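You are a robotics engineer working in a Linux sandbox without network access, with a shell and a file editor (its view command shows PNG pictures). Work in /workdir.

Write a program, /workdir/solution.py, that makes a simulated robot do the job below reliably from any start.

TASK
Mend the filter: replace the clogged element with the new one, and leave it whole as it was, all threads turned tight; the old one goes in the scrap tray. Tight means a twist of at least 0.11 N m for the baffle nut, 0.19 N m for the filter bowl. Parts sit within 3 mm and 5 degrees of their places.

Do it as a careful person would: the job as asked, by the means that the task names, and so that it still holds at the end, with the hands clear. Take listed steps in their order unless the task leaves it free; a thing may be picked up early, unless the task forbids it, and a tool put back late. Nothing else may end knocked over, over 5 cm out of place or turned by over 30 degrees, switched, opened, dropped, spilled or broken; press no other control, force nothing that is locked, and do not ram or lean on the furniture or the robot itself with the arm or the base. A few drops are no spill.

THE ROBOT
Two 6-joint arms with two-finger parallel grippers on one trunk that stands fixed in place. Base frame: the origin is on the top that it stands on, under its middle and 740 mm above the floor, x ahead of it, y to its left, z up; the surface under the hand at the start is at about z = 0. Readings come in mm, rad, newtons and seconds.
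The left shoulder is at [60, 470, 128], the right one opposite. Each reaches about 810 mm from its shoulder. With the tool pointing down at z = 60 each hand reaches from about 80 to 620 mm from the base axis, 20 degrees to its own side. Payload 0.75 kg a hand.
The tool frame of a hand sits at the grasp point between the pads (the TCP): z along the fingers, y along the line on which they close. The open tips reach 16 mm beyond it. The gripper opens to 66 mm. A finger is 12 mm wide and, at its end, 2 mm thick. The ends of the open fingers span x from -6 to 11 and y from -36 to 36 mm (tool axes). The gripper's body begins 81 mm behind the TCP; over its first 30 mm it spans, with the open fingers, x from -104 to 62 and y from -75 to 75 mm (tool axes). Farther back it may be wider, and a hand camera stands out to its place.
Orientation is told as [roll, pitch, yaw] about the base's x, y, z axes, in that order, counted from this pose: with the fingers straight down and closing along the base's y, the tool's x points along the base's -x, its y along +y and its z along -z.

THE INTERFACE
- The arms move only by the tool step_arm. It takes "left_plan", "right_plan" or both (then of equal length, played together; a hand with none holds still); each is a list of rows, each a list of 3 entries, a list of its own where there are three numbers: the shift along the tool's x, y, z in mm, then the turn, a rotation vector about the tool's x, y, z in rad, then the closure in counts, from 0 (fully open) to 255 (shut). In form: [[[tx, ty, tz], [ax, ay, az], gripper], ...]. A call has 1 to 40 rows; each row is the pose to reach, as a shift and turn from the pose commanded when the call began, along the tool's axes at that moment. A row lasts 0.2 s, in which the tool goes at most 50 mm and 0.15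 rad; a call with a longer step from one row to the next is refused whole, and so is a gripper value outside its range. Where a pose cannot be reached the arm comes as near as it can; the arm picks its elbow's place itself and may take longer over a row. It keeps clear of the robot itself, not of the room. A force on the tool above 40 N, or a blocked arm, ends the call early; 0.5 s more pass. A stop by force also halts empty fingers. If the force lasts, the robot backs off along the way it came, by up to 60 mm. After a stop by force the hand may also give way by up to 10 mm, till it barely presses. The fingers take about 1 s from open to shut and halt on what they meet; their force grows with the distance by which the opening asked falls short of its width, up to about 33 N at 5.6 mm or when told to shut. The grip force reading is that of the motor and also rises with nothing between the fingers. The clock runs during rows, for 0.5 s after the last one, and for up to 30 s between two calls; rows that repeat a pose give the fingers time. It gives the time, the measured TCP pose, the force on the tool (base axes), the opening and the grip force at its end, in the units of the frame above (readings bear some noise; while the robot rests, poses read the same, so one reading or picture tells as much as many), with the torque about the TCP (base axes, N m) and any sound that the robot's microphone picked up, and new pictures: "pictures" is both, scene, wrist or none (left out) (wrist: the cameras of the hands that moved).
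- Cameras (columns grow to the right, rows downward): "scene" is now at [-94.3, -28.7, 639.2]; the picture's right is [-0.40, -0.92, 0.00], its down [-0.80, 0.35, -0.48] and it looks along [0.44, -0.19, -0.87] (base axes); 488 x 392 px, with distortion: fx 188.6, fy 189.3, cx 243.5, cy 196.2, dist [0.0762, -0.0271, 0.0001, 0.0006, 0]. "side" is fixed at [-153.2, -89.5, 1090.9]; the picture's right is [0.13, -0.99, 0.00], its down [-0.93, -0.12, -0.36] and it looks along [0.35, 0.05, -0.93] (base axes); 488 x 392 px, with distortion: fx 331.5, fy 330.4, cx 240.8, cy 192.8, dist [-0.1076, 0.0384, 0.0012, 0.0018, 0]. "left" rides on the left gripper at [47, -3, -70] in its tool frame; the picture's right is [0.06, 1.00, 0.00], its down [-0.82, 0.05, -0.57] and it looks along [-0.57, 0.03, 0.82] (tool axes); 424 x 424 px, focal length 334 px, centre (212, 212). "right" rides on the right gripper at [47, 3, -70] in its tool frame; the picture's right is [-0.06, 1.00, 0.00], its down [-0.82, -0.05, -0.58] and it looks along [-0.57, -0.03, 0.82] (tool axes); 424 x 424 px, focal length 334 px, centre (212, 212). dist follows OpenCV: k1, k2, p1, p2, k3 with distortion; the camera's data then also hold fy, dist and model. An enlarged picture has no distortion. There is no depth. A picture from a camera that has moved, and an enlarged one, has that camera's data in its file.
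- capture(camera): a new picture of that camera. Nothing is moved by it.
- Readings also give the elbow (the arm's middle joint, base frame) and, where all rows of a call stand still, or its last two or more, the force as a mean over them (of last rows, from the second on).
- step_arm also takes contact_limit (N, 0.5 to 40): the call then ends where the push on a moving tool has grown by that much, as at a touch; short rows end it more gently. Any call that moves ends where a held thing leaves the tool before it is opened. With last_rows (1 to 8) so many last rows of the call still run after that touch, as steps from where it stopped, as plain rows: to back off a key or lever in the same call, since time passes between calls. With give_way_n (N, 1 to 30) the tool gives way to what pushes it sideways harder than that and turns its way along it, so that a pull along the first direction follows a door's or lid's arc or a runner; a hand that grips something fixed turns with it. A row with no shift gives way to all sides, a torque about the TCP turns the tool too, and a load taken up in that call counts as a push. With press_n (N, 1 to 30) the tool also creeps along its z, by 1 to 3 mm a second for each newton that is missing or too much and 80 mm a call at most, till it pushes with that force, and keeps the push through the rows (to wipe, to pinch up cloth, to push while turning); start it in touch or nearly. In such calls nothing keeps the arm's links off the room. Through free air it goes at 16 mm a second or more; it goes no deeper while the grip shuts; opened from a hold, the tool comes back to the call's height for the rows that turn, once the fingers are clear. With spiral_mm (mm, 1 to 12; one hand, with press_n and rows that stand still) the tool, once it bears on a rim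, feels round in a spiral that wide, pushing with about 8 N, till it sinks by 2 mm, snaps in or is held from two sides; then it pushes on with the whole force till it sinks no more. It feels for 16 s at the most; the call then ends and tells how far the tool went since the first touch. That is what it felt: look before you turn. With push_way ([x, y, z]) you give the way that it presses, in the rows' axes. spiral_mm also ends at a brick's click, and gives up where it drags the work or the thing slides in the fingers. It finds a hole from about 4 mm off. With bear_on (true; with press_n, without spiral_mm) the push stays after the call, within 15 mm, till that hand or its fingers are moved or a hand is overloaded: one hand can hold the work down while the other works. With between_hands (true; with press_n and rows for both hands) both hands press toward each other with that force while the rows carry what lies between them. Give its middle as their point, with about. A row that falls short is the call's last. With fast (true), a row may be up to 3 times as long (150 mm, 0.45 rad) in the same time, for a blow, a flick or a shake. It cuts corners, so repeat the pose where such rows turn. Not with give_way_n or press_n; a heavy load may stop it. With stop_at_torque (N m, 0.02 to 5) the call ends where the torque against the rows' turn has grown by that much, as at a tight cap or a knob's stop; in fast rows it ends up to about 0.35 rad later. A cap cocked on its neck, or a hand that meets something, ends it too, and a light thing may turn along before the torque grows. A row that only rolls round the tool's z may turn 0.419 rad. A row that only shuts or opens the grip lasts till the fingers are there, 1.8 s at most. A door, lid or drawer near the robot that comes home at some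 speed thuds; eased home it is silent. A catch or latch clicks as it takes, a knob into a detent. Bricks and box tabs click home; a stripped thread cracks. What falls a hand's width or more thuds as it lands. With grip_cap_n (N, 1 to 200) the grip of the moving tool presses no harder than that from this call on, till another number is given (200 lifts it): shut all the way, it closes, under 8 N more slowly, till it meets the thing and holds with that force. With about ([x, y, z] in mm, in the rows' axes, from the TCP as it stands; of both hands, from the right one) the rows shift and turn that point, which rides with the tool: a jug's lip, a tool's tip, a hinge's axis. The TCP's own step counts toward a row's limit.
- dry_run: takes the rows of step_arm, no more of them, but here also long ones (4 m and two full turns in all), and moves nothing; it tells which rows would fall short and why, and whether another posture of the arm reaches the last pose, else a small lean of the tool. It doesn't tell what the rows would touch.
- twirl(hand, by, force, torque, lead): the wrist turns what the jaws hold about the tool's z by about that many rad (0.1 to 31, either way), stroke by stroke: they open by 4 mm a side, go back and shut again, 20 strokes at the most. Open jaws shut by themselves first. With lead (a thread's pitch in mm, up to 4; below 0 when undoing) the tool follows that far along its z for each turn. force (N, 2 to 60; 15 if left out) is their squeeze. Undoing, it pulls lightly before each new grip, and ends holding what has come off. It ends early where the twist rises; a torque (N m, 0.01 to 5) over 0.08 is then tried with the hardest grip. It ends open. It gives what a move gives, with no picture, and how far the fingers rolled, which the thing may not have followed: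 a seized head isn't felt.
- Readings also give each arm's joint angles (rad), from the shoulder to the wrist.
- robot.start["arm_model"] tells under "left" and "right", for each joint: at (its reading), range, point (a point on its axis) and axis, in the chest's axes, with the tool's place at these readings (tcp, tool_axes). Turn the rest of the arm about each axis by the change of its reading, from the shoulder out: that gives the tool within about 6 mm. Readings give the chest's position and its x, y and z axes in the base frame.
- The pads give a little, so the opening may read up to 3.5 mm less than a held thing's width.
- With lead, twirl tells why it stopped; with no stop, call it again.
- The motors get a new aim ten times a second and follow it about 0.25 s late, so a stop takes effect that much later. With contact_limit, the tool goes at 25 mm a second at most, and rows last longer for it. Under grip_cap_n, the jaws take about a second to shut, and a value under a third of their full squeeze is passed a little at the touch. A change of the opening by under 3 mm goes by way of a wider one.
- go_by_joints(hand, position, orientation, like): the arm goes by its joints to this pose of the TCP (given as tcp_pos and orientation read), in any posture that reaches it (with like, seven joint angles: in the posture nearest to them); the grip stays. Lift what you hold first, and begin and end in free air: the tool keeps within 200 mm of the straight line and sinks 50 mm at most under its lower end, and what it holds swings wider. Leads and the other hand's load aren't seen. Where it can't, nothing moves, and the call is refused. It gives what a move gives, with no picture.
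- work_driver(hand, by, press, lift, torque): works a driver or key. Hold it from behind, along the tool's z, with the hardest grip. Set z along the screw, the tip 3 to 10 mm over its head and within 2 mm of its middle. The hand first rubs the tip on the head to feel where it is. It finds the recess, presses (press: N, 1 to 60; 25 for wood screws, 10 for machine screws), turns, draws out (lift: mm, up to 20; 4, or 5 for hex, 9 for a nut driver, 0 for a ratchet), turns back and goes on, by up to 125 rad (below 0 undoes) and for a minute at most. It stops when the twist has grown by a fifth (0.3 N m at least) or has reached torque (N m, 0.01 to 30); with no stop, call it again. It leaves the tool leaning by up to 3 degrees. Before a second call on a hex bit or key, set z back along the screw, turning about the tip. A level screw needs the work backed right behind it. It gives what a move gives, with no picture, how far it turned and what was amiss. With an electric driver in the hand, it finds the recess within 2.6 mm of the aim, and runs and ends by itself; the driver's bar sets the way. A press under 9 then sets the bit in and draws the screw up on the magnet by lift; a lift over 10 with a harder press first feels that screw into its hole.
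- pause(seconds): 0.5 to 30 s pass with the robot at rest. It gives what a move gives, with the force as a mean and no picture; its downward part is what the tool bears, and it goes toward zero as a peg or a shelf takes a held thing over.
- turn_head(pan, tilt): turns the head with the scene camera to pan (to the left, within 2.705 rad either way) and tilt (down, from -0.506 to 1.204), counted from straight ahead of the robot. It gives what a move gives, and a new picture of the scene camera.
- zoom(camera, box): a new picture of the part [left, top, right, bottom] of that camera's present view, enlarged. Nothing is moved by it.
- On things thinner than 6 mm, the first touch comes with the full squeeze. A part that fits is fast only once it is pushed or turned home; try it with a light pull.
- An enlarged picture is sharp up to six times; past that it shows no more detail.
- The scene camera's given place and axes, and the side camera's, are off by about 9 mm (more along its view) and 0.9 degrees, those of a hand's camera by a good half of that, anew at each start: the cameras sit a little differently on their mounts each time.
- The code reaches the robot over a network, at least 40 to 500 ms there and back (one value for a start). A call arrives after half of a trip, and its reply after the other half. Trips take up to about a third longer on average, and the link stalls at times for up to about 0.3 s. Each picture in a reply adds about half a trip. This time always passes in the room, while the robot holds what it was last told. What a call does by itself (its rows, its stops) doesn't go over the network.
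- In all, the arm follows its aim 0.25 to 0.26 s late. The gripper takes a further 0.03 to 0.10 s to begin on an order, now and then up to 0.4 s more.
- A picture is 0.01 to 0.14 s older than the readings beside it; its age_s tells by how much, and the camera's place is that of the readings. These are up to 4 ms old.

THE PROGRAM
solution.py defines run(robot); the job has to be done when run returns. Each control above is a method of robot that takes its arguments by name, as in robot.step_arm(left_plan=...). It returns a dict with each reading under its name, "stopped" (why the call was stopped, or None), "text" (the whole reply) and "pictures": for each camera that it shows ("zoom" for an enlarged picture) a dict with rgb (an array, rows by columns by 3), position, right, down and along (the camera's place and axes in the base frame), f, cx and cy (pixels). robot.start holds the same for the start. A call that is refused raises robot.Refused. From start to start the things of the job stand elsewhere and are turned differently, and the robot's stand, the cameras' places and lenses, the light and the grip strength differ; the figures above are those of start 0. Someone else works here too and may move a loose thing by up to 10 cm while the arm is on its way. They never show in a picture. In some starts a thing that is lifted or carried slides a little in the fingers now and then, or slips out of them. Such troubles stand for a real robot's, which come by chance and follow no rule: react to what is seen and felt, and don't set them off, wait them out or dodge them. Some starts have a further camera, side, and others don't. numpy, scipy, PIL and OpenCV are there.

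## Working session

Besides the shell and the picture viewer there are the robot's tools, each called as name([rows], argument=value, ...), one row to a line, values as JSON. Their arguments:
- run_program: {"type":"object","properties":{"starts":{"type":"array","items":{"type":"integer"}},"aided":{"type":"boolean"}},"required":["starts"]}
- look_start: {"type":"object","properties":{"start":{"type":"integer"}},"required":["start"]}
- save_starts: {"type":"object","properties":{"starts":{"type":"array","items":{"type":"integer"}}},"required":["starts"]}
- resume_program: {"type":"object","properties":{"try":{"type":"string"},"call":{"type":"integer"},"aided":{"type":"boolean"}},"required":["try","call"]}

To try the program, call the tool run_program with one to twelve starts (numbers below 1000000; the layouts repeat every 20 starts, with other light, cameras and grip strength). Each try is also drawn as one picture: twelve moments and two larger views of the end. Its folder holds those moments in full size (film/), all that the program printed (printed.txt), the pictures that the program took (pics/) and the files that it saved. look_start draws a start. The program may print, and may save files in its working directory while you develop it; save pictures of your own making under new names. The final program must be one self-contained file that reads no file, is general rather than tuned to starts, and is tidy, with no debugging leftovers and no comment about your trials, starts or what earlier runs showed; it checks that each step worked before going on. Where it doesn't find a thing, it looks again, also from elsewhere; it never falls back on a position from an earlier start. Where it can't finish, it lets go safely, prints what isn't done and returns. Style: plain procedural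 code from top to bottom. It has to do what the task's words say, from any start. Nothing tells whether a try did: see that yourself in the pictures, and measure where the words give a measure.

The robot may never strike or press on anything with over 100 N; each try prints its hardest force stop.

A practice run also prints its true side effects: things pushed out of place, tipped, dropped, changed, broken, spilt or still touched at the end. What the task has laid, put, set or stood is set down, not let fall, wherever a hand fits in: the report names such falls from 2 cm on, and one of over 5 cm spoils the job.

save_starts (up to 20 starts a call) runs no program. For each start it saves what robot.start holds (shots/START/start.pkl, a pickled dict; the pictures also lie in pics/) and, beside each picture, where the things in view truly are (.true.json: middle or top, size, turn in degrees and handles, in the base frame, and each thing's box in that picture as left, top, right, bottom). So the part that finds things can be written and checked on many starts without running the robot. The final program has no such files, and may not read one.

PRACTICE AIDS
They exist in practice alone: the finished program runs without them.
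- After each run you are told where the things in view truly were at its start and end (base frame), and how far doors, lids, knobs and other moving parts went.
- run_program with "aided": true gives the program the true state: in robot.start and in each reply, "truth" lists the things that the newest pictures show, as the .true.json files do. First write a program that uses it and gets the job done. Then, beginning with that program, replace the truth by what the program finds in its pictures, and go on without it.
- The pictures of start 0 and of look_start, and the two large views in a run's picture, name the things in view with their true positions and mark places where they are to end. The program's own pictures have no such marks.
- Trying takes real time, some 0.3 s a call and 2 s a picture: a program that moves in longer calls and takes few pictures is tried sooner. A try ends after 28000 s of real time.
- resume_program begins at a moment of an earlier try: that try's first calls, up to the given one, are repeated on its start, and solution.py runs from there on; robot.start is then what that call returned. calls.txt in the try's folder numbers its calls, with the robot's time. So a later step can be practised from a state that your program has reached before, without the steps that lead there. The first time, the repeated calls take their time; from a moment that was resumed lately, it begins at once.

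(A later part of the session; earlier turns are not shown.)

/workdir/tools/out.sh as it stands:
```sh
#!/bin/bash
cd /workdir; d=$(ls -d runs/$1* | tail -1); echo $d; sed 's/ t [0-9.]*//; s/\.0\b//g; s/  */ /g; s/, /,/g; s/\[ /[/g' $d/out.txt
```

run_program(starts=[0,1,2,3,4,5,6,7,8,9], aided=true)

```text
start 0: the program ran to its end; ended at 157 s after 128 calls; force stops 0; side effects: af element is still touched; picture: runs/012_start0/film.png
truly, at the start (base frame, mm): new element middle [55.0, -61.0, 18.0], turned -86.0 degrees; baffle nut middle [164.0, 0.0, 102.0], turned -90.0 degrees; filter bowl middle [164.0, 0.0, 97.0], turned -90.0 degrees; clogged element middle [164.0, 0.0, 76.0], turned -90.0 degrees; scrap tray top [156.0, -215.0, 4.0], turned -65.0 degrees; leaflet holder middle [479.0, 540.0, 107.0], turned -90.0 degrees; scrap tray middle [156.0, -215.0, 15.0], turned -65.0 degrees
truly, at the end (base frame, mm): new element middle [53.0, -54.0, 18.0], turned -75.0 degrees; baffle nut middle [164.0, 0.0, 102.0], turned -90.0 degrees; filter bowl middle [164.0, 0.0, 97.0], turned -90.0 degrees; clogged element middle [164.0, 0.0, 76.0], turned -90.0 degrees; scrap tray top [156.0, -215.0, 4.0], turned -65.0 degrees; scrap tray middle [156.0, -215.0, 15.0], turned -65.0 degrees; leaflet holder middle [479.0, 540.0, 107.0], turned -90.0 degrees; leaflet middle [434.0, 33.0, 133.0], turned -81.0 degrees
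k.py", line 53, in _answer
Refused: row 1 steps farther than a row can; nothing moved

start 1: the program ran to its end; ended at 82 s after 48 calls; force stops 0; side effects: none; picture: runs/012_start1/film.png
truly, at the start (base frame, mm): new element middle [120.0, 47.0, 18.0], turned -176.0 degrees; baffle nut middle [214.0, 0.0, 102.0], turned -90.0 degrees; filter bowl middle [214.0, 0.0, 97.0], turned -90.0 degrees; clogged element middle [214.0, 0.0, 76.0], turned -90.0 degrees; scrap tray top [202.0, -191.0, 4.0], turned -102.0 degrees; leaflet middle [454.0, 4.0, 133.0], turned -92.0 degrees; scrap tray middle [202.0, -191.0, 15.0], turned -102.0 degrees
truly, at the end (base frame, mm): new element middle [120.0, 47.0, 18.0], turned -176.0 degrees; baffle nut middle [214.0, 0.0, 102.0], turned -90.0 degrees; filter bowl middle [214.0, 0.0, 97.0], turned -90.0 degrees; clogged element middle [214.0, 0.0, 76.0], turned -90.0 degrees; scrap tray top [202.0, -191.0, 4.0], turned -102.0 degrees; scrap tray middle [202.0, -191.0, 15.0], turned -102.0 degrees; leaflet middle [454.0, 4.0, 133.0], turned -92.0 degrees
[48] near

start 2: the program ran to its end; ended at 197 s after 118 calls; force stops 0; side effects: none; picture: runs/012_start2/film.png
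truly, at the start (base frame, mm): new element middle [282.0, 200.0, 18.0], turned 68.0 degrees; baffle nut middle [314.0, 0.0, 102.0], turned -90.0 degrees; filter bowl middle [314.0, 0.0, 97.0], turned -90.0 degrees; clogged element middle [314.0, 0.0, 76.0], turned -90.0 degrees; scrap tray top [199.0, -111.0, 4.0], turned -84.0 degrees; scrap tray middle [199.0, -111.0, 15.0], turned -84.0 degrees; leaflet middle [502.0, 47.0, 133.0], turned -96.0 degrees
truly, at the end (base frame, mm): new element middle [283.0, 195.0, 18.0], turned 68.0 degrees; baffle nut middle [314.0, 0.0, 102.0], turned -90.0 degrees; filter bowl middle [314.0, 0.0, 97.0], turned -90.0 degrees; clogged element middle [314.0, 0.0, 76.0], turned -90.0 degrees; scrap tray top [199.0, -111.0, 4.0], turned -84.0 degrees; leaflet middle [502.0, 47.0, 133.0], turned -96.0 degrees; scrap tray middle [199.0, -111.0, 15.0], turned -84.0 degrees
[115] carry t190 p [282.2 196.6  40.7] roll -0.04 Fz 1.3 Tz 0.03 op 26.7 ([283.0, 196.0, 31.0], 68.0, 0, [13.0, 49.0])

start 3: the program ran to its end; ended at 75 s after 47 calls; force stops 0; side effects: none; picture: runs/012_start3/film.png
truly, at the start (base frame, mm): new element middle [258.0, -80.0, 18.0], turned 20.0 degrees; baffle nut middle [264.0, 0.0, 102.0], turned -90.0 degrees; filter bowl middle [264.0, 0.0, 97.0], turned -90.0 degrees; clogged element middle [264.0, 0.0, 76.0], turned -90.0 degrees; scrap tray top [157.0, -151.0, 4.0], turned -101.0 degrees; leaflet middle [492.0, 115.0, 133.0], turned -92.0 degrees; scrap tray middle [157.0, -151.0, 15.0], turned -101.0 degrees
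truly, at the end (base frame, mm): new element middle [258.0, -80.0, 18.0], turned 20.0 degrees; baffle nut middle [264.0, 0.0, 102.0], turned -90.0 degrees; filter bowl middle [264.0, 0.0, 97.0], turned -90.0 degrees; clogged element middle [264.0, 0.0, 76.0], turned -90.0 degrees; scrap tray top [157.0, -151.0, 4.0], turned -101.0 degrees; scrap tray middle [157.0, -151.0, 15.0], turned -101.0 degrees; leaflet middle [492.0, 115.0, 133.0], turned -92.0 degrees; leaflet holder middle [579.0, 540.0, 107.0], turned -90.0 degrees
[47] near

start 4: the program ran to its end; ended at 147 s after 112 calls; force stops 0; side effects: none; picture: runs/012_start4/film.png
truly, at the start (base frame, mm): new element middle [243.0, 206.0, 18.0], turned 44.0 degrees; baffle nut middle [164.0, 0.0, 102.0], turned -90.0 degrees; filter bowl middle [164.0, 0.0, 97.0], turned -90.0 degrees; clogged element middle [164.0, 0.0, 76.0], turned -90.0 degrees; scrap tray top [189.0, -168.0, 4.0], turned -62.0 degrees; leaflet middle [435.0, -88.0, 133.0], turned -103.0 degrees; scrap tray middle [189.0, -168.0, 15.0], turned -62.0 degrees
truly, at the end (base frame, mm): new element middle [244.0, 206.0, 18.0], turned 45.0 degrees; baffle nut middle [164.0, 0.0, 102.0], turned -90.0 degrees; filter bowl middle [164.0, 0.0, 97.0], turned -90.0 degrees; clogged element middle [164.0, 0.0, 76.0], turned -90.0 degrees; scrap tray top [189.0, -168.0, 4.0], turned -62.0 degrees; leaflet middle [435.0, -88.0, 133.0], turned -103.0 degrees; scrap tray middle [189.0, -168.0, 15.0], turned -62.0 degrees; leaflet holder middle [479.0, 540.0, 107.0], turned -90.0 degrees
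[109] carry t142 p [244.7 206.   40.8] roll 0.06 Fz 2.0 Tz 0.04 op 26.3 ([244.0, 206.0, 32.0], 45.0, 0, [14.0, 50.0])

start 5: the program ran to its end; ended at 175 s after 120 calls; force stops 0; side effects: none; picture: runs/012_start5/film.png
truly, at the start (base frame, mm): new element middle [103.0, 216.0, 18.0], turned 40.0 degrees; baffle nut middle [214.0, 50.0, 102.0], turned -90.0 degrees; filter bowl middle [214.0, 50.0, 97.0], turned -90.0 degrees; clogged element middle [214.0, 50.0, 76.0], turned -90.0 degrees; scrap tray top [175.0, -211.0, 4.0], turned -117.0 degrees; leaflet middle [391.0, 152.0, 133.0], turned -91.0 degrees; scrap tray middle [175.0, -211.0, 15.0], turned -117.0 degrees
truly, at the end (base frame, mm): new element middle [103.0, 215.0, 18.0], turned 40.0 degrees; baffle nut middle [214.0, 50.0, 102.0], turned -90.0 degrees; filter bowl middle [214.0, 50.0, 97.0], turned -90.0 degrees; clogged element middle [214.0, 50.0, 76.0], turned -90.0 degrees; scrap tray top [175.0, -211.0, 4.0], turned -117.0 degrees; leaflet middle [391.0, 152.0, 133.0], turned -91.0 degrees; scrap tray middle [175.0, -211.0, 15.0], turned -117.0 degrees
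[117] carry t170 p [102.7 215.2  38.2] roll 0.03 Fz 2.3 Tz 0.03 op 27.1 ([102.0, 215.0, 29.0], 40.0, 0, [11.0, 48.0])

start 6: the program ran to its end; ended at 75 s after 47 calls; force stops 0; side effects: none; picture: runs/012_start6/film.png
truly, at the start (base frame, mm): new element middle [236.0, 188.0, 18.0], turned -132.0 degrees; baffle nut middle [164.0, 100.0, 102.0], turned -90.0 degrees; filter bowl middle [164.0, 100.0, 97.0], turned -90.0 degrees; clogged element middle [164.0, 100.0, 76.0], turned -90.0 degrees; scrap tray top [203.0, -96.0, 4.0], turned -102.0 degrees; leaflet middle [478.0, 28.0, 133.0], turned -88.0 degrees; leaflet holder middle [479.0, 640.0, 107.0], turned -90.0 degrees
truly, at the end (base frame, mm): new element middle [236.0, 188.0, 18.0], turned -132.0 degrees; baffle nut middle [164.0, 100.0, 102.0], turned -90.0 degrees; filter bowl middle [164.0, 100.0, 97.0], turned -90.0 degrees; clogged element middle [164.0, 100.0, 76.0], turned -90.0 degrees; scrap tray top [203.0, -96.0, 4.0], turned -102.0 degrees; leaflet middle [478.0, 28.0, 133.0], turned -88.0 degrees; scrap tray middle [203.0, -96.0, 15.0], turned -102.0 degrees
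[47] near

start 7: the program ran to its end; ended at 151 s after 117 calls; force stops 0; side effects: none; picture: runs/012_start7/film.png
truly, at the start (base frame, mm): new element middle [215.0, 288.0, 18.0], turned 112.0 degrees; baffle nut middle [214.0, 50.0, 102.0], turned -90.0 degrees; filter bowl middle [214.0, 50.0, 97.0], turned -90.0 degrees; clogged element middle [214.0, 50.0, 76.0], turned -90.0 degrees; scrap tray top [216.0, -198.0, 4.0], turned -91.0 degrees; leaflet middle [412.0, 125.0, 133.0], turned -94.0 degrees; scrap tray middle [216.0, -198.0, 15.0], turned -91.0 degrees
truly, at the end (base frame, mm): new element middle [217.0, 284.0, 18.0], turned 114.0 degrees; baffle nut middle [214.0, 50.0, 102.0], turned -90.0 degrees; filter bowl middle [214.0, 50.0, 97.0], turned -90.0 degrees; clogged element middle [214.0, 50.0, 76.0], turned -90.0 degrees; scrap tray top [216.0, -198.0, 4.0], turned -91.0 degrees; leaflet middle [412.0, 125.0, 133.0], turned -94.0 degrees; scrap tray middle [216.0, -198.0, 15.0], turned -91.0 degrees; leaflet holder middle [529.0, 590.0, 107.0], turned -90.0 degrees
[114] carry t146 p [216.5 284.8  40.6] roll 0.05 Fz 1.6 Tz 0.0 op 26.3 ([216.0, 285.0, 32.0], 114.0, 0, [14.0, 51.0])

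start 8: the program ran to its end; ended at 176 s after 117 calls; force stops 0; side effects: none; picture: runs/012_start8/film.png
truly, at the start (base frame, mm): new element middle [269.0, 251.0, 18.0], turned 131.0 degrees; baffle nut middle [214.0, 50.0, 102.0], turned -90.0 degrees; filter bowl middle [214.0, 50.0, 97.0], turned -90.0 degrees; clogged element middle [214.0, 50.0, 76.0], turned -90.0 degrees; scrap tray top [227.0, -111.0, 4.0], turned -94.0 degrees; leaflet middle [453.0, 89.0, 133.0], turned -104.0 degrees; scrap tray middle [227.0, -111.0, 15.0], turned -94.0 degrees
truly, at the end (base frame, mm): new element middle [285.0, 303.0, 18.0], turned 146.0 degrees; baffle nut middle [214.0, 50.0, 102.0], turned -90.0 degrees; filter bowl middle [214.0, 50.0, 97.0], turned -90.0 degrees; clogged element middle [214.0, 50.0, 76.0], turned -90.0 degrees; scrap tray top [227.0, -111.0, 4.0], turned -94.0 degrees; leaflet middle [453.0, 89.0, 133.0], turned -104.0 degrees; leaflet holder middle [529.0, 590.0, 107.0], turned -90.0 degrees; scrap tray middle [227.0, -111.0, 15.0], turned -94.0 degrees
[114] carry t170 p [283.7 304.4  39.6] roll 0.17 Fz 2.2 Tz -0.05 op 26.0 ([284.0, 303.0, 31.0], 146.0, 0, [13.0, 49.0])

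start 9: the program ran to its end; ended at 78 s after 47 calls; force stops 0; side effects: none; picture: runs/012_start9/film.png
truly, at the start (base frame, mm): new element middle [332.0, 8.0, 18.0], turned 41.0 degrees; baffle nut middle [264.0, 0.0, 102.0], turned -90.0 degrees; filter bowl middle [264.0, 0.0, 97.0], turned -90.0 degrees; clogged element middle [264.0, 0.0, 76.0], turned -90.0 degrees; scrap tray top [357.0, -202.0, 4.0], turned -85.0 degrees; leaflet holder middle [579.0, 540.0, 107.0], turned -90.0 degrees; scrap tray middle [357.0, -202.0, 15.0], turned -85.0 degrees; leaflet middle [538.0, 133.0, 133.0], turned -77.0 degrees
truly, at the end (base frame, mm): new element middle [332.0, 8.0, 18.0], turned 41.0 degrees; baffle nut middle [264.0, 0.0, 102.0], turned -90.0 degrees; filter bowl middle [264.0, 0.0, 97.0], turned -90.0 degrees; clogged element middle [264.0, 0.0, 76.0], turned -90.0 degrees; scrap tray top [357.0, -202.0, 4.0], turned -85.0 degrees; leaflet middle [538.0, 133.0, 133.0], turned -77.0 degrees; scrap tray middle [357.0, -202.0, 15.0], turned -85.0 degrees
[47] near
```

```bash
cd /workdir; grep -h "cal \|MOVED\|LOST" runs/012*/out.txt | sed 's/  */ /g'; tools/out.sh 012_start0 | cut -c1-330 | head -30; grep -c '>>' runs/012*/out.txt; cat runs/012_start8/printed.txt
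```

```text
[26] cal left [3, 4, 5, 4, 5, 4, 3] 0.67 [ 18.3 -3.06 4.86 -55.2 47.86 57.45 2.74 4.92 -5.85 5.93 0.71 -8.29 8.72 4.12 0.88 0.11]
[43] cal right [4, 5, 3, 4, 3, 5, 3] 0.64 [ 0.83 -3.27 -12.36 46.46 -43.58 -51. 0.01 0.43 0.61 2.56 0.5 -0.55 -3.7 -3.96 -0.41 10.01]
[26] cal right [3, 5, 3, 4, 3, 5, 4] 0.71 [ 11.01 4.62 2.96 -24.16 -47.06 -17.31 5.11 1.2 -6.86 4.75 8.05 2.62 -8.3 1. -0.12 10.07]
[43] cal left [3, 3, 5, 4, 5, 3, 3] 0.78 [-12.54 2.62 8.32 90.13 26.23 33.64 3.42 -1.51 -3.08 -6.09 -1.93 -0.09 -2.11 -5. 0.25 11.51]
[26] cal right [3, 5, 4, 3, 4, 5, 3] 29.67 [-3.37 -1.56 1.89 1.09 6.71 12.7 1.66 -0.77 -1.24 -1.92 -1.9 4.44 1.92 0.15 0.66 -0.21]
[43] cal left [3, 3, 5, 3, 5, 4, 3] 1.13 [ 10.43 3.84 -2.99 -20.52 35.15 22.67 3.11 -1.03 -13.08 -0.49 -1.07 -3.35 5.18 2.26 1.89 3.64]
[26] cal left [3, 3, 5, 3, 5, 4, 3] 0.88 [ 7.88 7.89 -4.7 8.26 51.3 31.52 5.75 4.77 -12.11 4.13 10.61 2.15 5.01 -1.37 0.53 0.64]
[43] cal right [3, 5, 3, 4, 3, 4, 3] 0.72 [ 2.76 1.09 -0.21 -17.25 12.6 13.78 -13.49 -1.77 8.87 -2.5 -4.49 -1.18 0.44 2.33 -0.23 -3.82]
[26] cal right [4, 5, 3, 4, 4, 5, 3] 0.6 [ 3.47 1.32 3.61 -32.27 5.36 -39.85 2.27 -0.13 -0.86 -5.32 -3.52 9.05 -1.72 2.96 0.14 2.2 ]
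[43] cal left [4, 3, 4, 4, 5, 3, 3] 0.5 [ -1.6 0.12 0.87 -6. -24.15 -48.16 -3.73 1.42 4.92 4.22 4.3 -9.8 -2.41 0.82 0.61 -5.8 ]
[26] cal right [3, 4, 4, 3, 3, 5, 3] 0.5 [ 10.19 -2.41 1.8 -55.97 10.98 9.84 0.75 2.24 1.78 -3.43 3.35 3. -1.61 4.69 0. -8.44]
[43] cal left [3, 3, 5, 4, 5, 3, 3] 1.18 [ 2.51 -4.04 9.47 -22.11 -24.48 -29.34 0.56 1.19 6.43 -3.79 1.61 -9.46 -0.95 1.9 1.59 -6.65]
[26] cal right [4, 3, 4, 4, 3, 4, 3] 0.72 [ -11.95 12.93 -14. 10.34 60.98 -106.43 0.8 -3.68 1.1 -2.23 -3.72 0.15 4.85 -0.87 0.09 0.77]
[43] cal left [4, 3, 5, 4, 5, 3, 3] 0.64 [ 2.25 -8.42 11.64 3.2 3.5 -24.93 0.91 1.59 1.22 -2.95 -1.61 -3.76 1.63 -1.22 -0.31 -0.77]
[26] cal right [4, 4, 4, 3, 3, 5, 3] 23.87 [-12.47 0.16 -3.38 34.58 28.63 -7.71 -4.15 -6.02 6.5 1.33 -0.28 -0.15 5.76 -2.29 1.28 -2.26]
[43] cal left [3, 3, 5, 4, 5, 3, 3] 0.6 [-19.62 12.37 -16.74 62.51 -33.64 -13.22 -1.31 -4.77 -4.48 -6.51 0.36 -6.18 -11.98 -1.05 -0.72 -0.68]
[26] cal right [1, 4, 4, 3, 3, 5, 2] 0.63 [ -4.24 -3.76 -6.56 64.03 -64.07 13.51 3.11 -3.83 -6.06 2.74 -0.17 -2.99 -4.31 -4.71 0.44 24.7 ]
[43] cal left [3, 3, 5, 3, 5, 3, 3] 0.73 [ -6.44 -1.38 1.33 19.52 -31.75 17.74 -2.4 -6.08 3.1 -6.89 -4.21 -2.06 -5.38 -0.4 -0.04 -5.93]
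[48] MOVED [269. 251. 0.] [283. 307. 0.]
[26] cal right [3, 5, 3, 3, 3, 5, 4] 0.59 [ 8.26 4.9 -5.27 -47.13 18.1 -34.81 1.23 -5.49 -3.08 2.51 -9.44 -3.73 -0.89 3.87 -0.25 -7.49]
[43] cal left [3, 3, 5, 3, 5, 3, 3] 0.55 [ 4.01 -2.28 -7.96 -36.05 -21.18 4.32 3.36 -3.29 -0.46 3.95 -8.39 0.71 -0.51 3.15 0.05 -5.43]
runs/012_start0
[26] cal left [3,4,5,4,5,4,3] 0.67 [18.3 -3.06 4.86 -55.2 47.86 57.45 2.74 4.92 -5.85 5.93 0.71 -8.29 8.72 4.12 0.88 0.11]
[43] cal right [4,5,3,4,3,5,3] 0.64 [0.83 -3.27 -12.36 46.46 -43.58 -51. 0.01 0.43 0.61 2.56 0.5 -0.55 -3.7 -3.96 -0.41 10.01]
[65] grip t94 p [54.3 -62. 27.1] roll 0.05 Fz -0.6 Tz -0.03 op 26.8 ([52,-62,18],-85,0,[0,36])
[67] carry t95 p [58.2 -60.2 58.8] roll 0.05 Fz -3.5 Tz -0.01 op 26.8 ([56,-60,50],-85,1,[31,68])
[69] carry t97 p [51.3 -61.6 130.4] roll 0.05 Fz -2.9 Tz 0.05 op 26.8 ([50,-61,121],-85,1,[103,139])
[71] carry t100 p [60.2 -140.5 131.2] roll 0.04 Fz 0 Tz 0 op 26.4 ([58,-141,121],-68,2,[103,140])
[73] carry t102 p [52.7 -61.1 126.5] roll 0.05 Fz -2 Tz -0.01 op 26.4 ([52,-61,117],-69,0,[99,135])
[75] carry t104 p [59.2 -61.1 36.7] roll 0.05 Fz 1.1 Tz -0.01 op 26.4 ([57,-61,27],-69,1,[9,46])
[89] >> ["right hand out of reach,approached as far as the arm can: row 1 (row 1: the arm would meet the robot's body; short by 7 mm and 0.017 rad)"]
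[91] >> ["right hand out of reach,approached as far as the arm can: row 1 (row 1: the arm would meet the robot's body; short by 3 mm and 0 rad)"]
[92] >> ["right hand out of reach,approached as far as the arm can: row 2 (row 2: the arm would meet the robot's body; short by 3 mm and 0 rad)"]
[93] >> ["right hand out of reach,approached as far as the arm can: row 1 (row 1: the arm would meet the robot's body; short by 3 mm and 0.017 rad)"]
[95] grip t124 p [52.7 -61.8 25.2] roll 0.04 Fz 3.6 Tz 0.02 op 25.9 ([50,-58,18],-73,0,[0,36])
[97] carry t126 p [62.8 -58.7 63.7] roll 0.05 Fz -2.9 Tz 0.02 op 25.9 ([61,-55,56],-75,1,[38,75])
[99] carry t127 p [52.8 -60.1 133.6] roll -0.00 Fz -4.1 Tz -0.01 op 25.9 ([52,-56,127],-71,1,[108,145])
[101] carry t130 p [65.1 -150.7 127.7] roll 0.04 Fz 0.6 Tz 0 op 26 ([63,-148,116],-76,3,[98,135])
[103] carry t132 p [53.9 -61.6 126.4] roll 0.05 Fz -0.5 Tz -0.01 op 26 ([53,-58,116],-75,2,[97,134])
[105] carry t134 p [64.4 -75.1 28.8] roll -0.01 Fz 11.1 Tz 0.01 op 26 ([61,-72,18],-73,2,[0,37])
[120] >> ["right hand out of reach,approached as far as the arm can: row 4 (row 4: the arm would meet the robot's body; short by 4 mm and 0 rad)"]
[121] >> ["right hand out of reach,approached as far as the arm can: row 1 (row 1: the arm would meet the robot's body; short by 11 mm and 0.017 rad)"]
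[122] >> ["right hand out of reach,approached as far as the arm can: row 1 (row 1: the arm would meet the robot's body; short by 5 mm and 0 rad)"]
[123] >> ["right hand out of reach,approached as far as the arm can: row 1 (row 1: the arm would meet the robot's body; short by 6 mm and 0 rad)"]
[124] >> ["right hand out of reach,approached as far as the arm can: row 1 (row 1: the arm would meet the robot's body; short by 5 mm and 0 rad)"]
[125] >> ["right hand out of reach,approached as far as the arm can: row 1 (row 1: the arm would meet the robot's body; short by 4 mm and 0 rad)"]
[127] grip t156 p [55.3 -57.5 30.3] roll 0.04 Fz 7.6 Tz -0.01 op 26 ([53,-54,18],-75,0,[0,36])
[128] Traceback (most recent call last):
 File "solution.py",line 449,in run
 _run(L)
 ~~~~^^^
runs/012_start0/out.txt:10
runs/012_start1/out.txt:0
runs/012_start2/out.txt:0
runs/012_start3/out.txt:0
runs/012_start4/out.txt:0
runs/012_start5/out.txt:0
runs/012_start6/out.txt:0
runs/012_start7/out.txt:0
runs/012_start8/out.txt:0
runs/012_start9/out.txt:0
[114] carry t170 p [283.7 304.4  39.6] roll 0.17 Fz 2.2 Tz -0.05 op 26.0 ([284.0, 303.0, 31.0], 146.0, 0, [13.0, 49.0])
```

View /workdir/runs/012_start0/film.png

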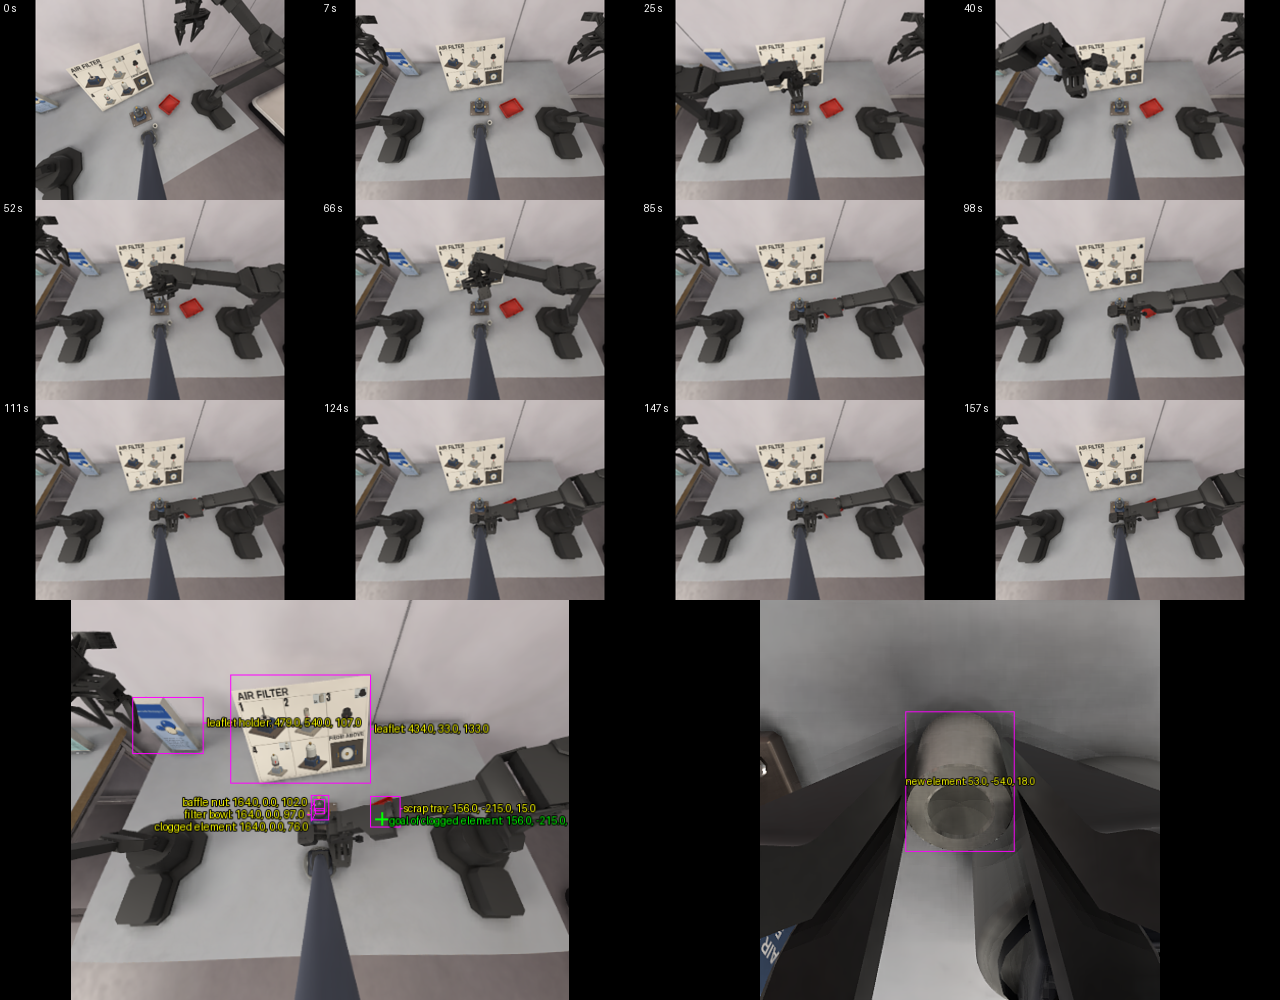

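run_program(starts=[10,11,12,13,14,15,16,17,18,19], aided=true)

```text
start 10: the program ran to its end; ended at 157 s after 120 calls; force stops 0; side effects: none; picture: runs/013_start10/film.png
truly, at the start (base frame, mm): new element middle [98.0, -11.0, 18.0], turned -76.0 degrees; baffle nut middle [214.0, 50.0, 102.0], turned -90.0 degrees; filter bowl middle [214.0, 50.0, 97.0], turned -90.0 degrees; clogged element middle [214.0, 50.0, 76.0], turned -90.0 degrees; scrap tray top [214.0, -124.0, 4.0], turned -122.0 degrees; leaflet middle [476.0, 144.0, 133.0], turned -102.0 degrees; scrap tray middle [214.0, -124.0, 15.0], turned -122.0 degrees
truly, at the end (base frame, mm): new element middle [92.0, -70.0, 18.0], turned -70.0 degrees; baffle nut middle [214.0, 50.0, 102.0], turned -90.0 degrees; filter bowl middle [214.0, 50.0, 97.0], turned -90.0 degrees; clogged element middle [214.0, 50.0, 76.0], turned -90.0 degrees; scrap tray top [214.0, -124.0, 4.0], turned -122.0 degrees; scrap tray middle [214.0, -124.0, 15.0], turned -122.0 degrees; leaflet holder middle [529.0, 590.0, 107.0], turned -90.0 degrees; leaflet middle [476.0, 144.0, 133.0], turned -102.0 degrees
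[117] carry t152 p [ 92.5 -70.1  40.5] roll 0.00 Fz 2.4 Tz -0.01 op 26.9 ([94.0, -71.0, 31.0], -70.0, 0, [13.0, 49.0])

start 11: the program ran to its end; ended at 210 s after 121 calls; force stops 0; side effects: none; picture: runs/013_start11/film.png
truly, at the start (base frame, mm): new element middle [223.0, 170.0, 18.0], turned -97.0 degrees; baffle nut middle [164.0, 50.0, 102.0], turned -90.0 degrees; filter bowl middle [164.0, 50.0, 97.0], turned -90.0 degrees; clogged element middle [164.0, 50.0, 76.0], turned -90.0 degrees; scrap tray top [261.0, -206.0, 4.0], turned -88.0 degrees; leaflet middle [443.0, 90.0, 133.0], turned -91.0 degrees; scrap tray middle [261.0, -206.0, 15.0], turned -88.0 degrees
truly, at the end (base frame, mm): new element middle [224.0, 168.0, 18.0], turned -99.0 degrees; baffle nut middle [164.0, 50.0, 102.0], turned -90.0 degrees; filter bowl middle [164.0, 50.0, 97.0], turned -90.0 degrees; clogged element middle [164.0, 50.0, 76.0], turned -90.0 degrees; scrap tray top [261.0, -206.0, 4.0], turned -88.0 degrees; leaflet middle [443.0, 90.0, 133.0], turned -91.0 degrees; scrap tray middle [261.0, -206.0, 15.0], turned -88.0 degrees
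[118] carry t203 p [222.9 169.6  40.4] roll 0.11 Fz 2.3 Tz 0.02 op 26.1 ([223.0, 169.0, 33.0], -98.0, 0, [15.0, 51.0])

start 12: the program ran to its end; ended at 161 s after 113 calls; force stops 0; side effects: none; picture: runs/013_start12/film.png
truly, at the start (base frame, mm): new element middle [102.0, 50.0, 18.0], turned 33.0 degrees; baffle nut middle [214.0, 100.0, 102.0], turned -90.0 degrees; filter bowl middle [214.0, 100.0, 97.0], turned -90.0 degrees; clogged element middle [214.0, 100.0, 76.0], turned -90.0 degrees; scrap tray top [189.0, -96.0, 4.0], turned -93.0 degrees; leaflet middle [435.0, -6.0, 133.0], turned -94.0 degrees; scrap tray middle [189.0, -96.0, 15.0], turned -93.0 degrees
truly, at the end (base frame, mm): new element middle [99.0, 54.0, 18.0], turned 32.0 degrees; baffle nut middle [214.0, 100.0, 102.0], turned -90.0 degrees; filter bowl middle [214.0, 100.0, 97.0], turned -90.0 degrees; clogged element middle [214.0, 100.0, 76.0], turned -90.0 degrees; scrap tray top [189.0, -96.0, 4.0], turned -93.0 degrees; scrap tray middle [189.0, -96.0, 15.0], turned -93.0 degrees; leaflet middle [435.0, -6.0, 133.0], turned -94.0 degrees
[110] carry t155 p [100.4  52.6  38.5] roll -0.00 Fz 2.9 Tz -0.03 op 26.4 ([99.0, 54.0, 29.0], 31.0, 1, [11.0, 48.0])

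start 13: the program ran to its end; ended at 74 s after 48 calls; force stops 0; side effects: none; picture: runs/013_start13/film.png
truly, at the start (base frame, mm): new element middle [184.0, 29.0, 18.0], turned -113.0 degrees; baffle nut middle [164.0, -50.0, 102.0], turned -90.0 degrees; filter bowl middle [164.0, -50.0, 97.0], turned -90.0 degrees; clogged element middle [164.0, -50.0, 76.0], turned -90.0 degrees; scrap tray top [155.0, -203.0, 4.0], turned -83.0 degrees; leaflet holder middle [479.0, 490.0, 107.0], turned -90.0 degrees; scrap tray middle [155.0, -203.0, 15.0], turned -83.0 degrees; leaflet middle [373.0, 49.0, 133.0], turned -101.0 degrees
truly, at the end (base frame, mm): new element middle [184.0, 29.0, 18.0], turned -113.0 degrees; baffle nut middle [164.0, -50.0, 102.0], turned -90.0 degrees; filter bowl middle [164.0, -50.0, 97.0], turned -90.0 degrees; clogged element middle [164.0, -50.0, 76.0], turned -90.0 degrees; scrap tray top [155.0, -203.0, 4.0], turned -83.0 degrees; leaflet middle [373.0, 49.0, 133.0], turned -101.0 degrees; scrap tray middle [155.0, -203.0, 15.0], turned -83.0 degrees
[48] near

start 14: the program ran to its end; ended at 172 s after 122 calls; force stops 0; side effects: none; picture: runs/013_start14/film.png
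truly, at the start (base frame, mm): new element middle [120.0, 171.0, 18.0], turned 155.0 degrees; baffle nut middle [214.0, 50.0, 102.0], turned -90.0 degrees; filter bowl middle [214.0, 50.0, 97.0], turned -90.0 degrees; clogged element middle [214.0, 50.0, 76.0], turned -90.0 degrees; scrap tray top [145.0, -203.0, 4.0], turned -89.0 degrees; leaflet middle [388.0, -10.0, 133.0], turned -92.0 degrees; scrap tray middle [145.0, -203.0, 15.0], turned -89.0 degrees
truly, at the end (base frame, mm): new element middle [126.0, 172.0, 18.0], turned 151.0 degrees; baffle nut middle [214.0, 50.0, 102.0], turned -90.0 degrees; filter bowl middle [214.0, 50.0, 97.0], turned -90.0 degrees; clogged element middle [214.0, 50.0, 76.0], turned -90.0 degrees; scrap tray top [145.0, -203.0, 4.0], turned -89.0 degrees; leaflet middle [388.0, -10.0, 133.0], turned -92.0 degrees; scrap tray middle [145.0, -203.0, 15.0], turned -89.0 degrees
[119] carry t166 p [125.1 170.3  40.4] roll 0.02 Fz 2.4 Tz 0.01 op 26.5 ([125.0, 172.0, 32.0], 151.0, 0, [14.0, 50.0])

start 15: the program ran to its end; ended at 77 s after 47 calls; force stops 0; side effects: none; picture: runs/013_start15/film.png
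truly, at the start (base frame, mm): new element middle [343.0, -41.0, 18.0], turned -132.0 degrees; baffle nut middle [314.0, 50.0, 102.0], turned -90.0 degrees; filter bowl middle [314.0, 50.0, 97.0], turned -90.0 degrees; clogged element middle [314.0, 50.0, 76.0], turned -90.0 degrees; scrap tray top [223.0, -119.0, 4.0], turned -109.0 degrees; scrap tray middle [223.0, -119.0, 15.0], turned -109.0 degrees; leaflet middle [546.0, 68.0, 133.0], turned -79.0 degrees
truly, at the end (base frame, mm): new element middle [343.0, -41.0, 18.0], turned -132.0 degrees; baffle nut middle [314.0, 50.0, 102.0], turned -90.0 degrees; filter bowl middle [314.0, 50.0, 97.0], turned -90.0 degrees; clogged element middle [314.0, 50.0, 76.0], turned -90.0 degrees; scrap tray top [223.0, -119.0, 4.0], turned -109.0 degrees; scrap tray middle [223.0, -119.0, 15.0], turned -109.0 degrees; leaflet middle [546.0, 68.0, 133.0], turned -79.0 degrees
[47] near

start 16: the program ran to its end; ended at 143 s after 115 calls; force stops 0; side effects: none; picture: runs/013_start16/film.png
truly, at the start (base frame, mm): new element middle [140.0, 172.0, 18.0], turned 130.0 degrees; baffle nut middle [264.0, 100.0, 102.0], turned -90.0 degrees; filter bowl middle [264.0, 100.0, 97.0], turned -90.0 degrees; clogged element middle [264.0, 100.0, 76.0], turned -90.0 degrees; scrap tray top [251.0, -140.0, 4.0], turned -69.0 degrees; scrap tray middle [251.0, -140.0, 15.0], turned -69.0 degrees; leaflet middle [532.0, 125.0, 133.0], turned -93.0 degrees
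truly, at the end (base frame, mm): new element middle [146.0, 173.0, 18.0], turned 128.0 degrees; baffle nut middle [264.0, 100.0, 102.0], turned -90.0 degrees; filter bowl middle [264.0, 100.0, 97.0], turned -90.0 degrees; scrap tray top [251.0, -140.0, 4.0], turned -69.0 degrees; scrap tray middle [251.0, -140.0, 15.0], turned -69.0 degrees; leaflet middle [532.0, 125.0, 133.0], turned -93.0 degrees
[112] carry t138 p [143.7 173.4  39.1] roll 0.02 Fz 1.6 Tz 0.01 op 26.5 ([146.0, 173.0, 31.0], 127.0, 0, [13.0, 49.0])

start 17: the program ran to its end; ended at 80 s after 47 calls; force stops 0; side effects: none; picture: runs/013_start17/film.png
truly, at the start (base frame, mm): new element middle [228.0, 137.0, 18.0], turned 126.0 degrees; baffle nut middle [214.0, 50.0, 102.0], turned -90.0 degrees; filter bowl middle [214.0, 50.0, 97.0], turned -90.0 degrees; clogged element middle [214.0, 50.0, 76.0], turned -90.0 degrees; scrap tray top [204.0, -157.0, 4.0], turned -121.0 degrees; scrap tray middle [204.0, -157.0, 15.0], turned -121.0 degrees; leaflet middle [512.0, 15.0, 133.0], turned -91.0 degrees
truly, at the end (base frame, mm): new element middle [228.0, 137.0, 18.0], turned 126.0 degrees; baffle nut middle [214.0, 50.0, 102.0], turned -90.0 degrees; filter bowl middle [214.0, 50.0, 97.0], turned -90.0 degrees; clogged element middle [214.0, 50.0, 76.0], turned -90.0 degrees; scrap tray top [204.0, -157.0, 4.0], turned -121.0 degrees; leaflet middle [512.0, 15.0, 133.0], turned -91.0 degrees; scrap tray middle [204.0, -157.0, 15.0], turned -121.0 degrees
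[47] near

start 18: the program ran to its end; ended at 82 s after 47 calls; force stops 0; side effects: none; picture: runs/013_start18/film.png
truly, at the start (base frame, mm): new element middle [225.0, 200.0, 18.0], turned -154.0 degrees; baffle nut middle [264.0, 100.0, 102.0], turned -90.0 degrees; filter bowl middle [264.0, 100.0, 97.0], turned -90.0 degrees; clogged element middle [264.0, 100.0, 76.0], turned -90.0 degrees; scrap tray top [137.0, -101.0, 4.0], turned -118.0 degrees; leaflet holder middle [579.0, 640.0, 107.0], turned -90.0 degrees; leaflet middle [456.0, 30.0, 133.0], turned -87.0 degrees
truly, at the end (base frame, mm): new element middle [225.0, 200.0, 18.0], turned -154.0 degrees; baffle nut middle [264.0, 100.0, 102.0], turned -90.0 degrees; filter bowl middle [264.0, 100.0, 97.0], turned -90.0 degrees; clogged element middle [264.0, 100.0, 76.0], turned -90.0 degrees; scrap tray top [137.0, -101.0, 4.0], turned -118.0 degrees; leaflet middle [456.0, 30.0, 133.0], turned -87.0 degrees; scrap tray middle [137.0, -101.0, 15.0], turned -118.0 degrees
[47] near

start 19: the program ran to its end; ended at 148 s after 115 calls; force stops 0; side effects: none; picture: runs/013_start19/film.png
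truly, at the start (base frame, mm): new element middle [176.0, 140.0, 18.0], turned 46.0 degrees; baffle nut middle [164.0, 0.0, 102.0], turned -90.0 degrees; filter bowl middle [164.0, 0.0, 97.0], turned -90.0 degrees; clogged element middle [164.0, 0.0, 76.0], turned -90.0 degrees; scrap tray top [115.0, -166.0, 4.0], turned -68.0 degrees; leaflet middle [354.0, -32.0, 133.0], turned -95.0 degrees; scrap tray middle [115.0, -166.0, 15.0], turned -68.0 degrees
truly, at the end (base frame, mm): new element middle [170.0, 136.0, 18.0], turned 43.0 degrees; baffle nut middle [164.0, 0.0, 102.0], turned -90.0 degrees; filter bowl middle [164.0, 0.0, 97.0], turned -90.0 degrees; clogged element middle [164.0, 0.0, 76.0], turned -90.0 degrees; scrap tray top [115.0, -166.0, 4.0], turned -68.0 degrees; leaflet middle [354.0, -32.0, 133.0], turned -95.0 degrees; scrap tray middle [115.0, -166.0, 15.0], turned -68.0 degrees
[112] carry t143 p [170.9 137.5  39.7] roll -0.06 Fz 1.1 Tz -0.05 op 26.3 ([169.0, 137.0, 31.0], 44.0, 0, [12.0, 49.0])
```

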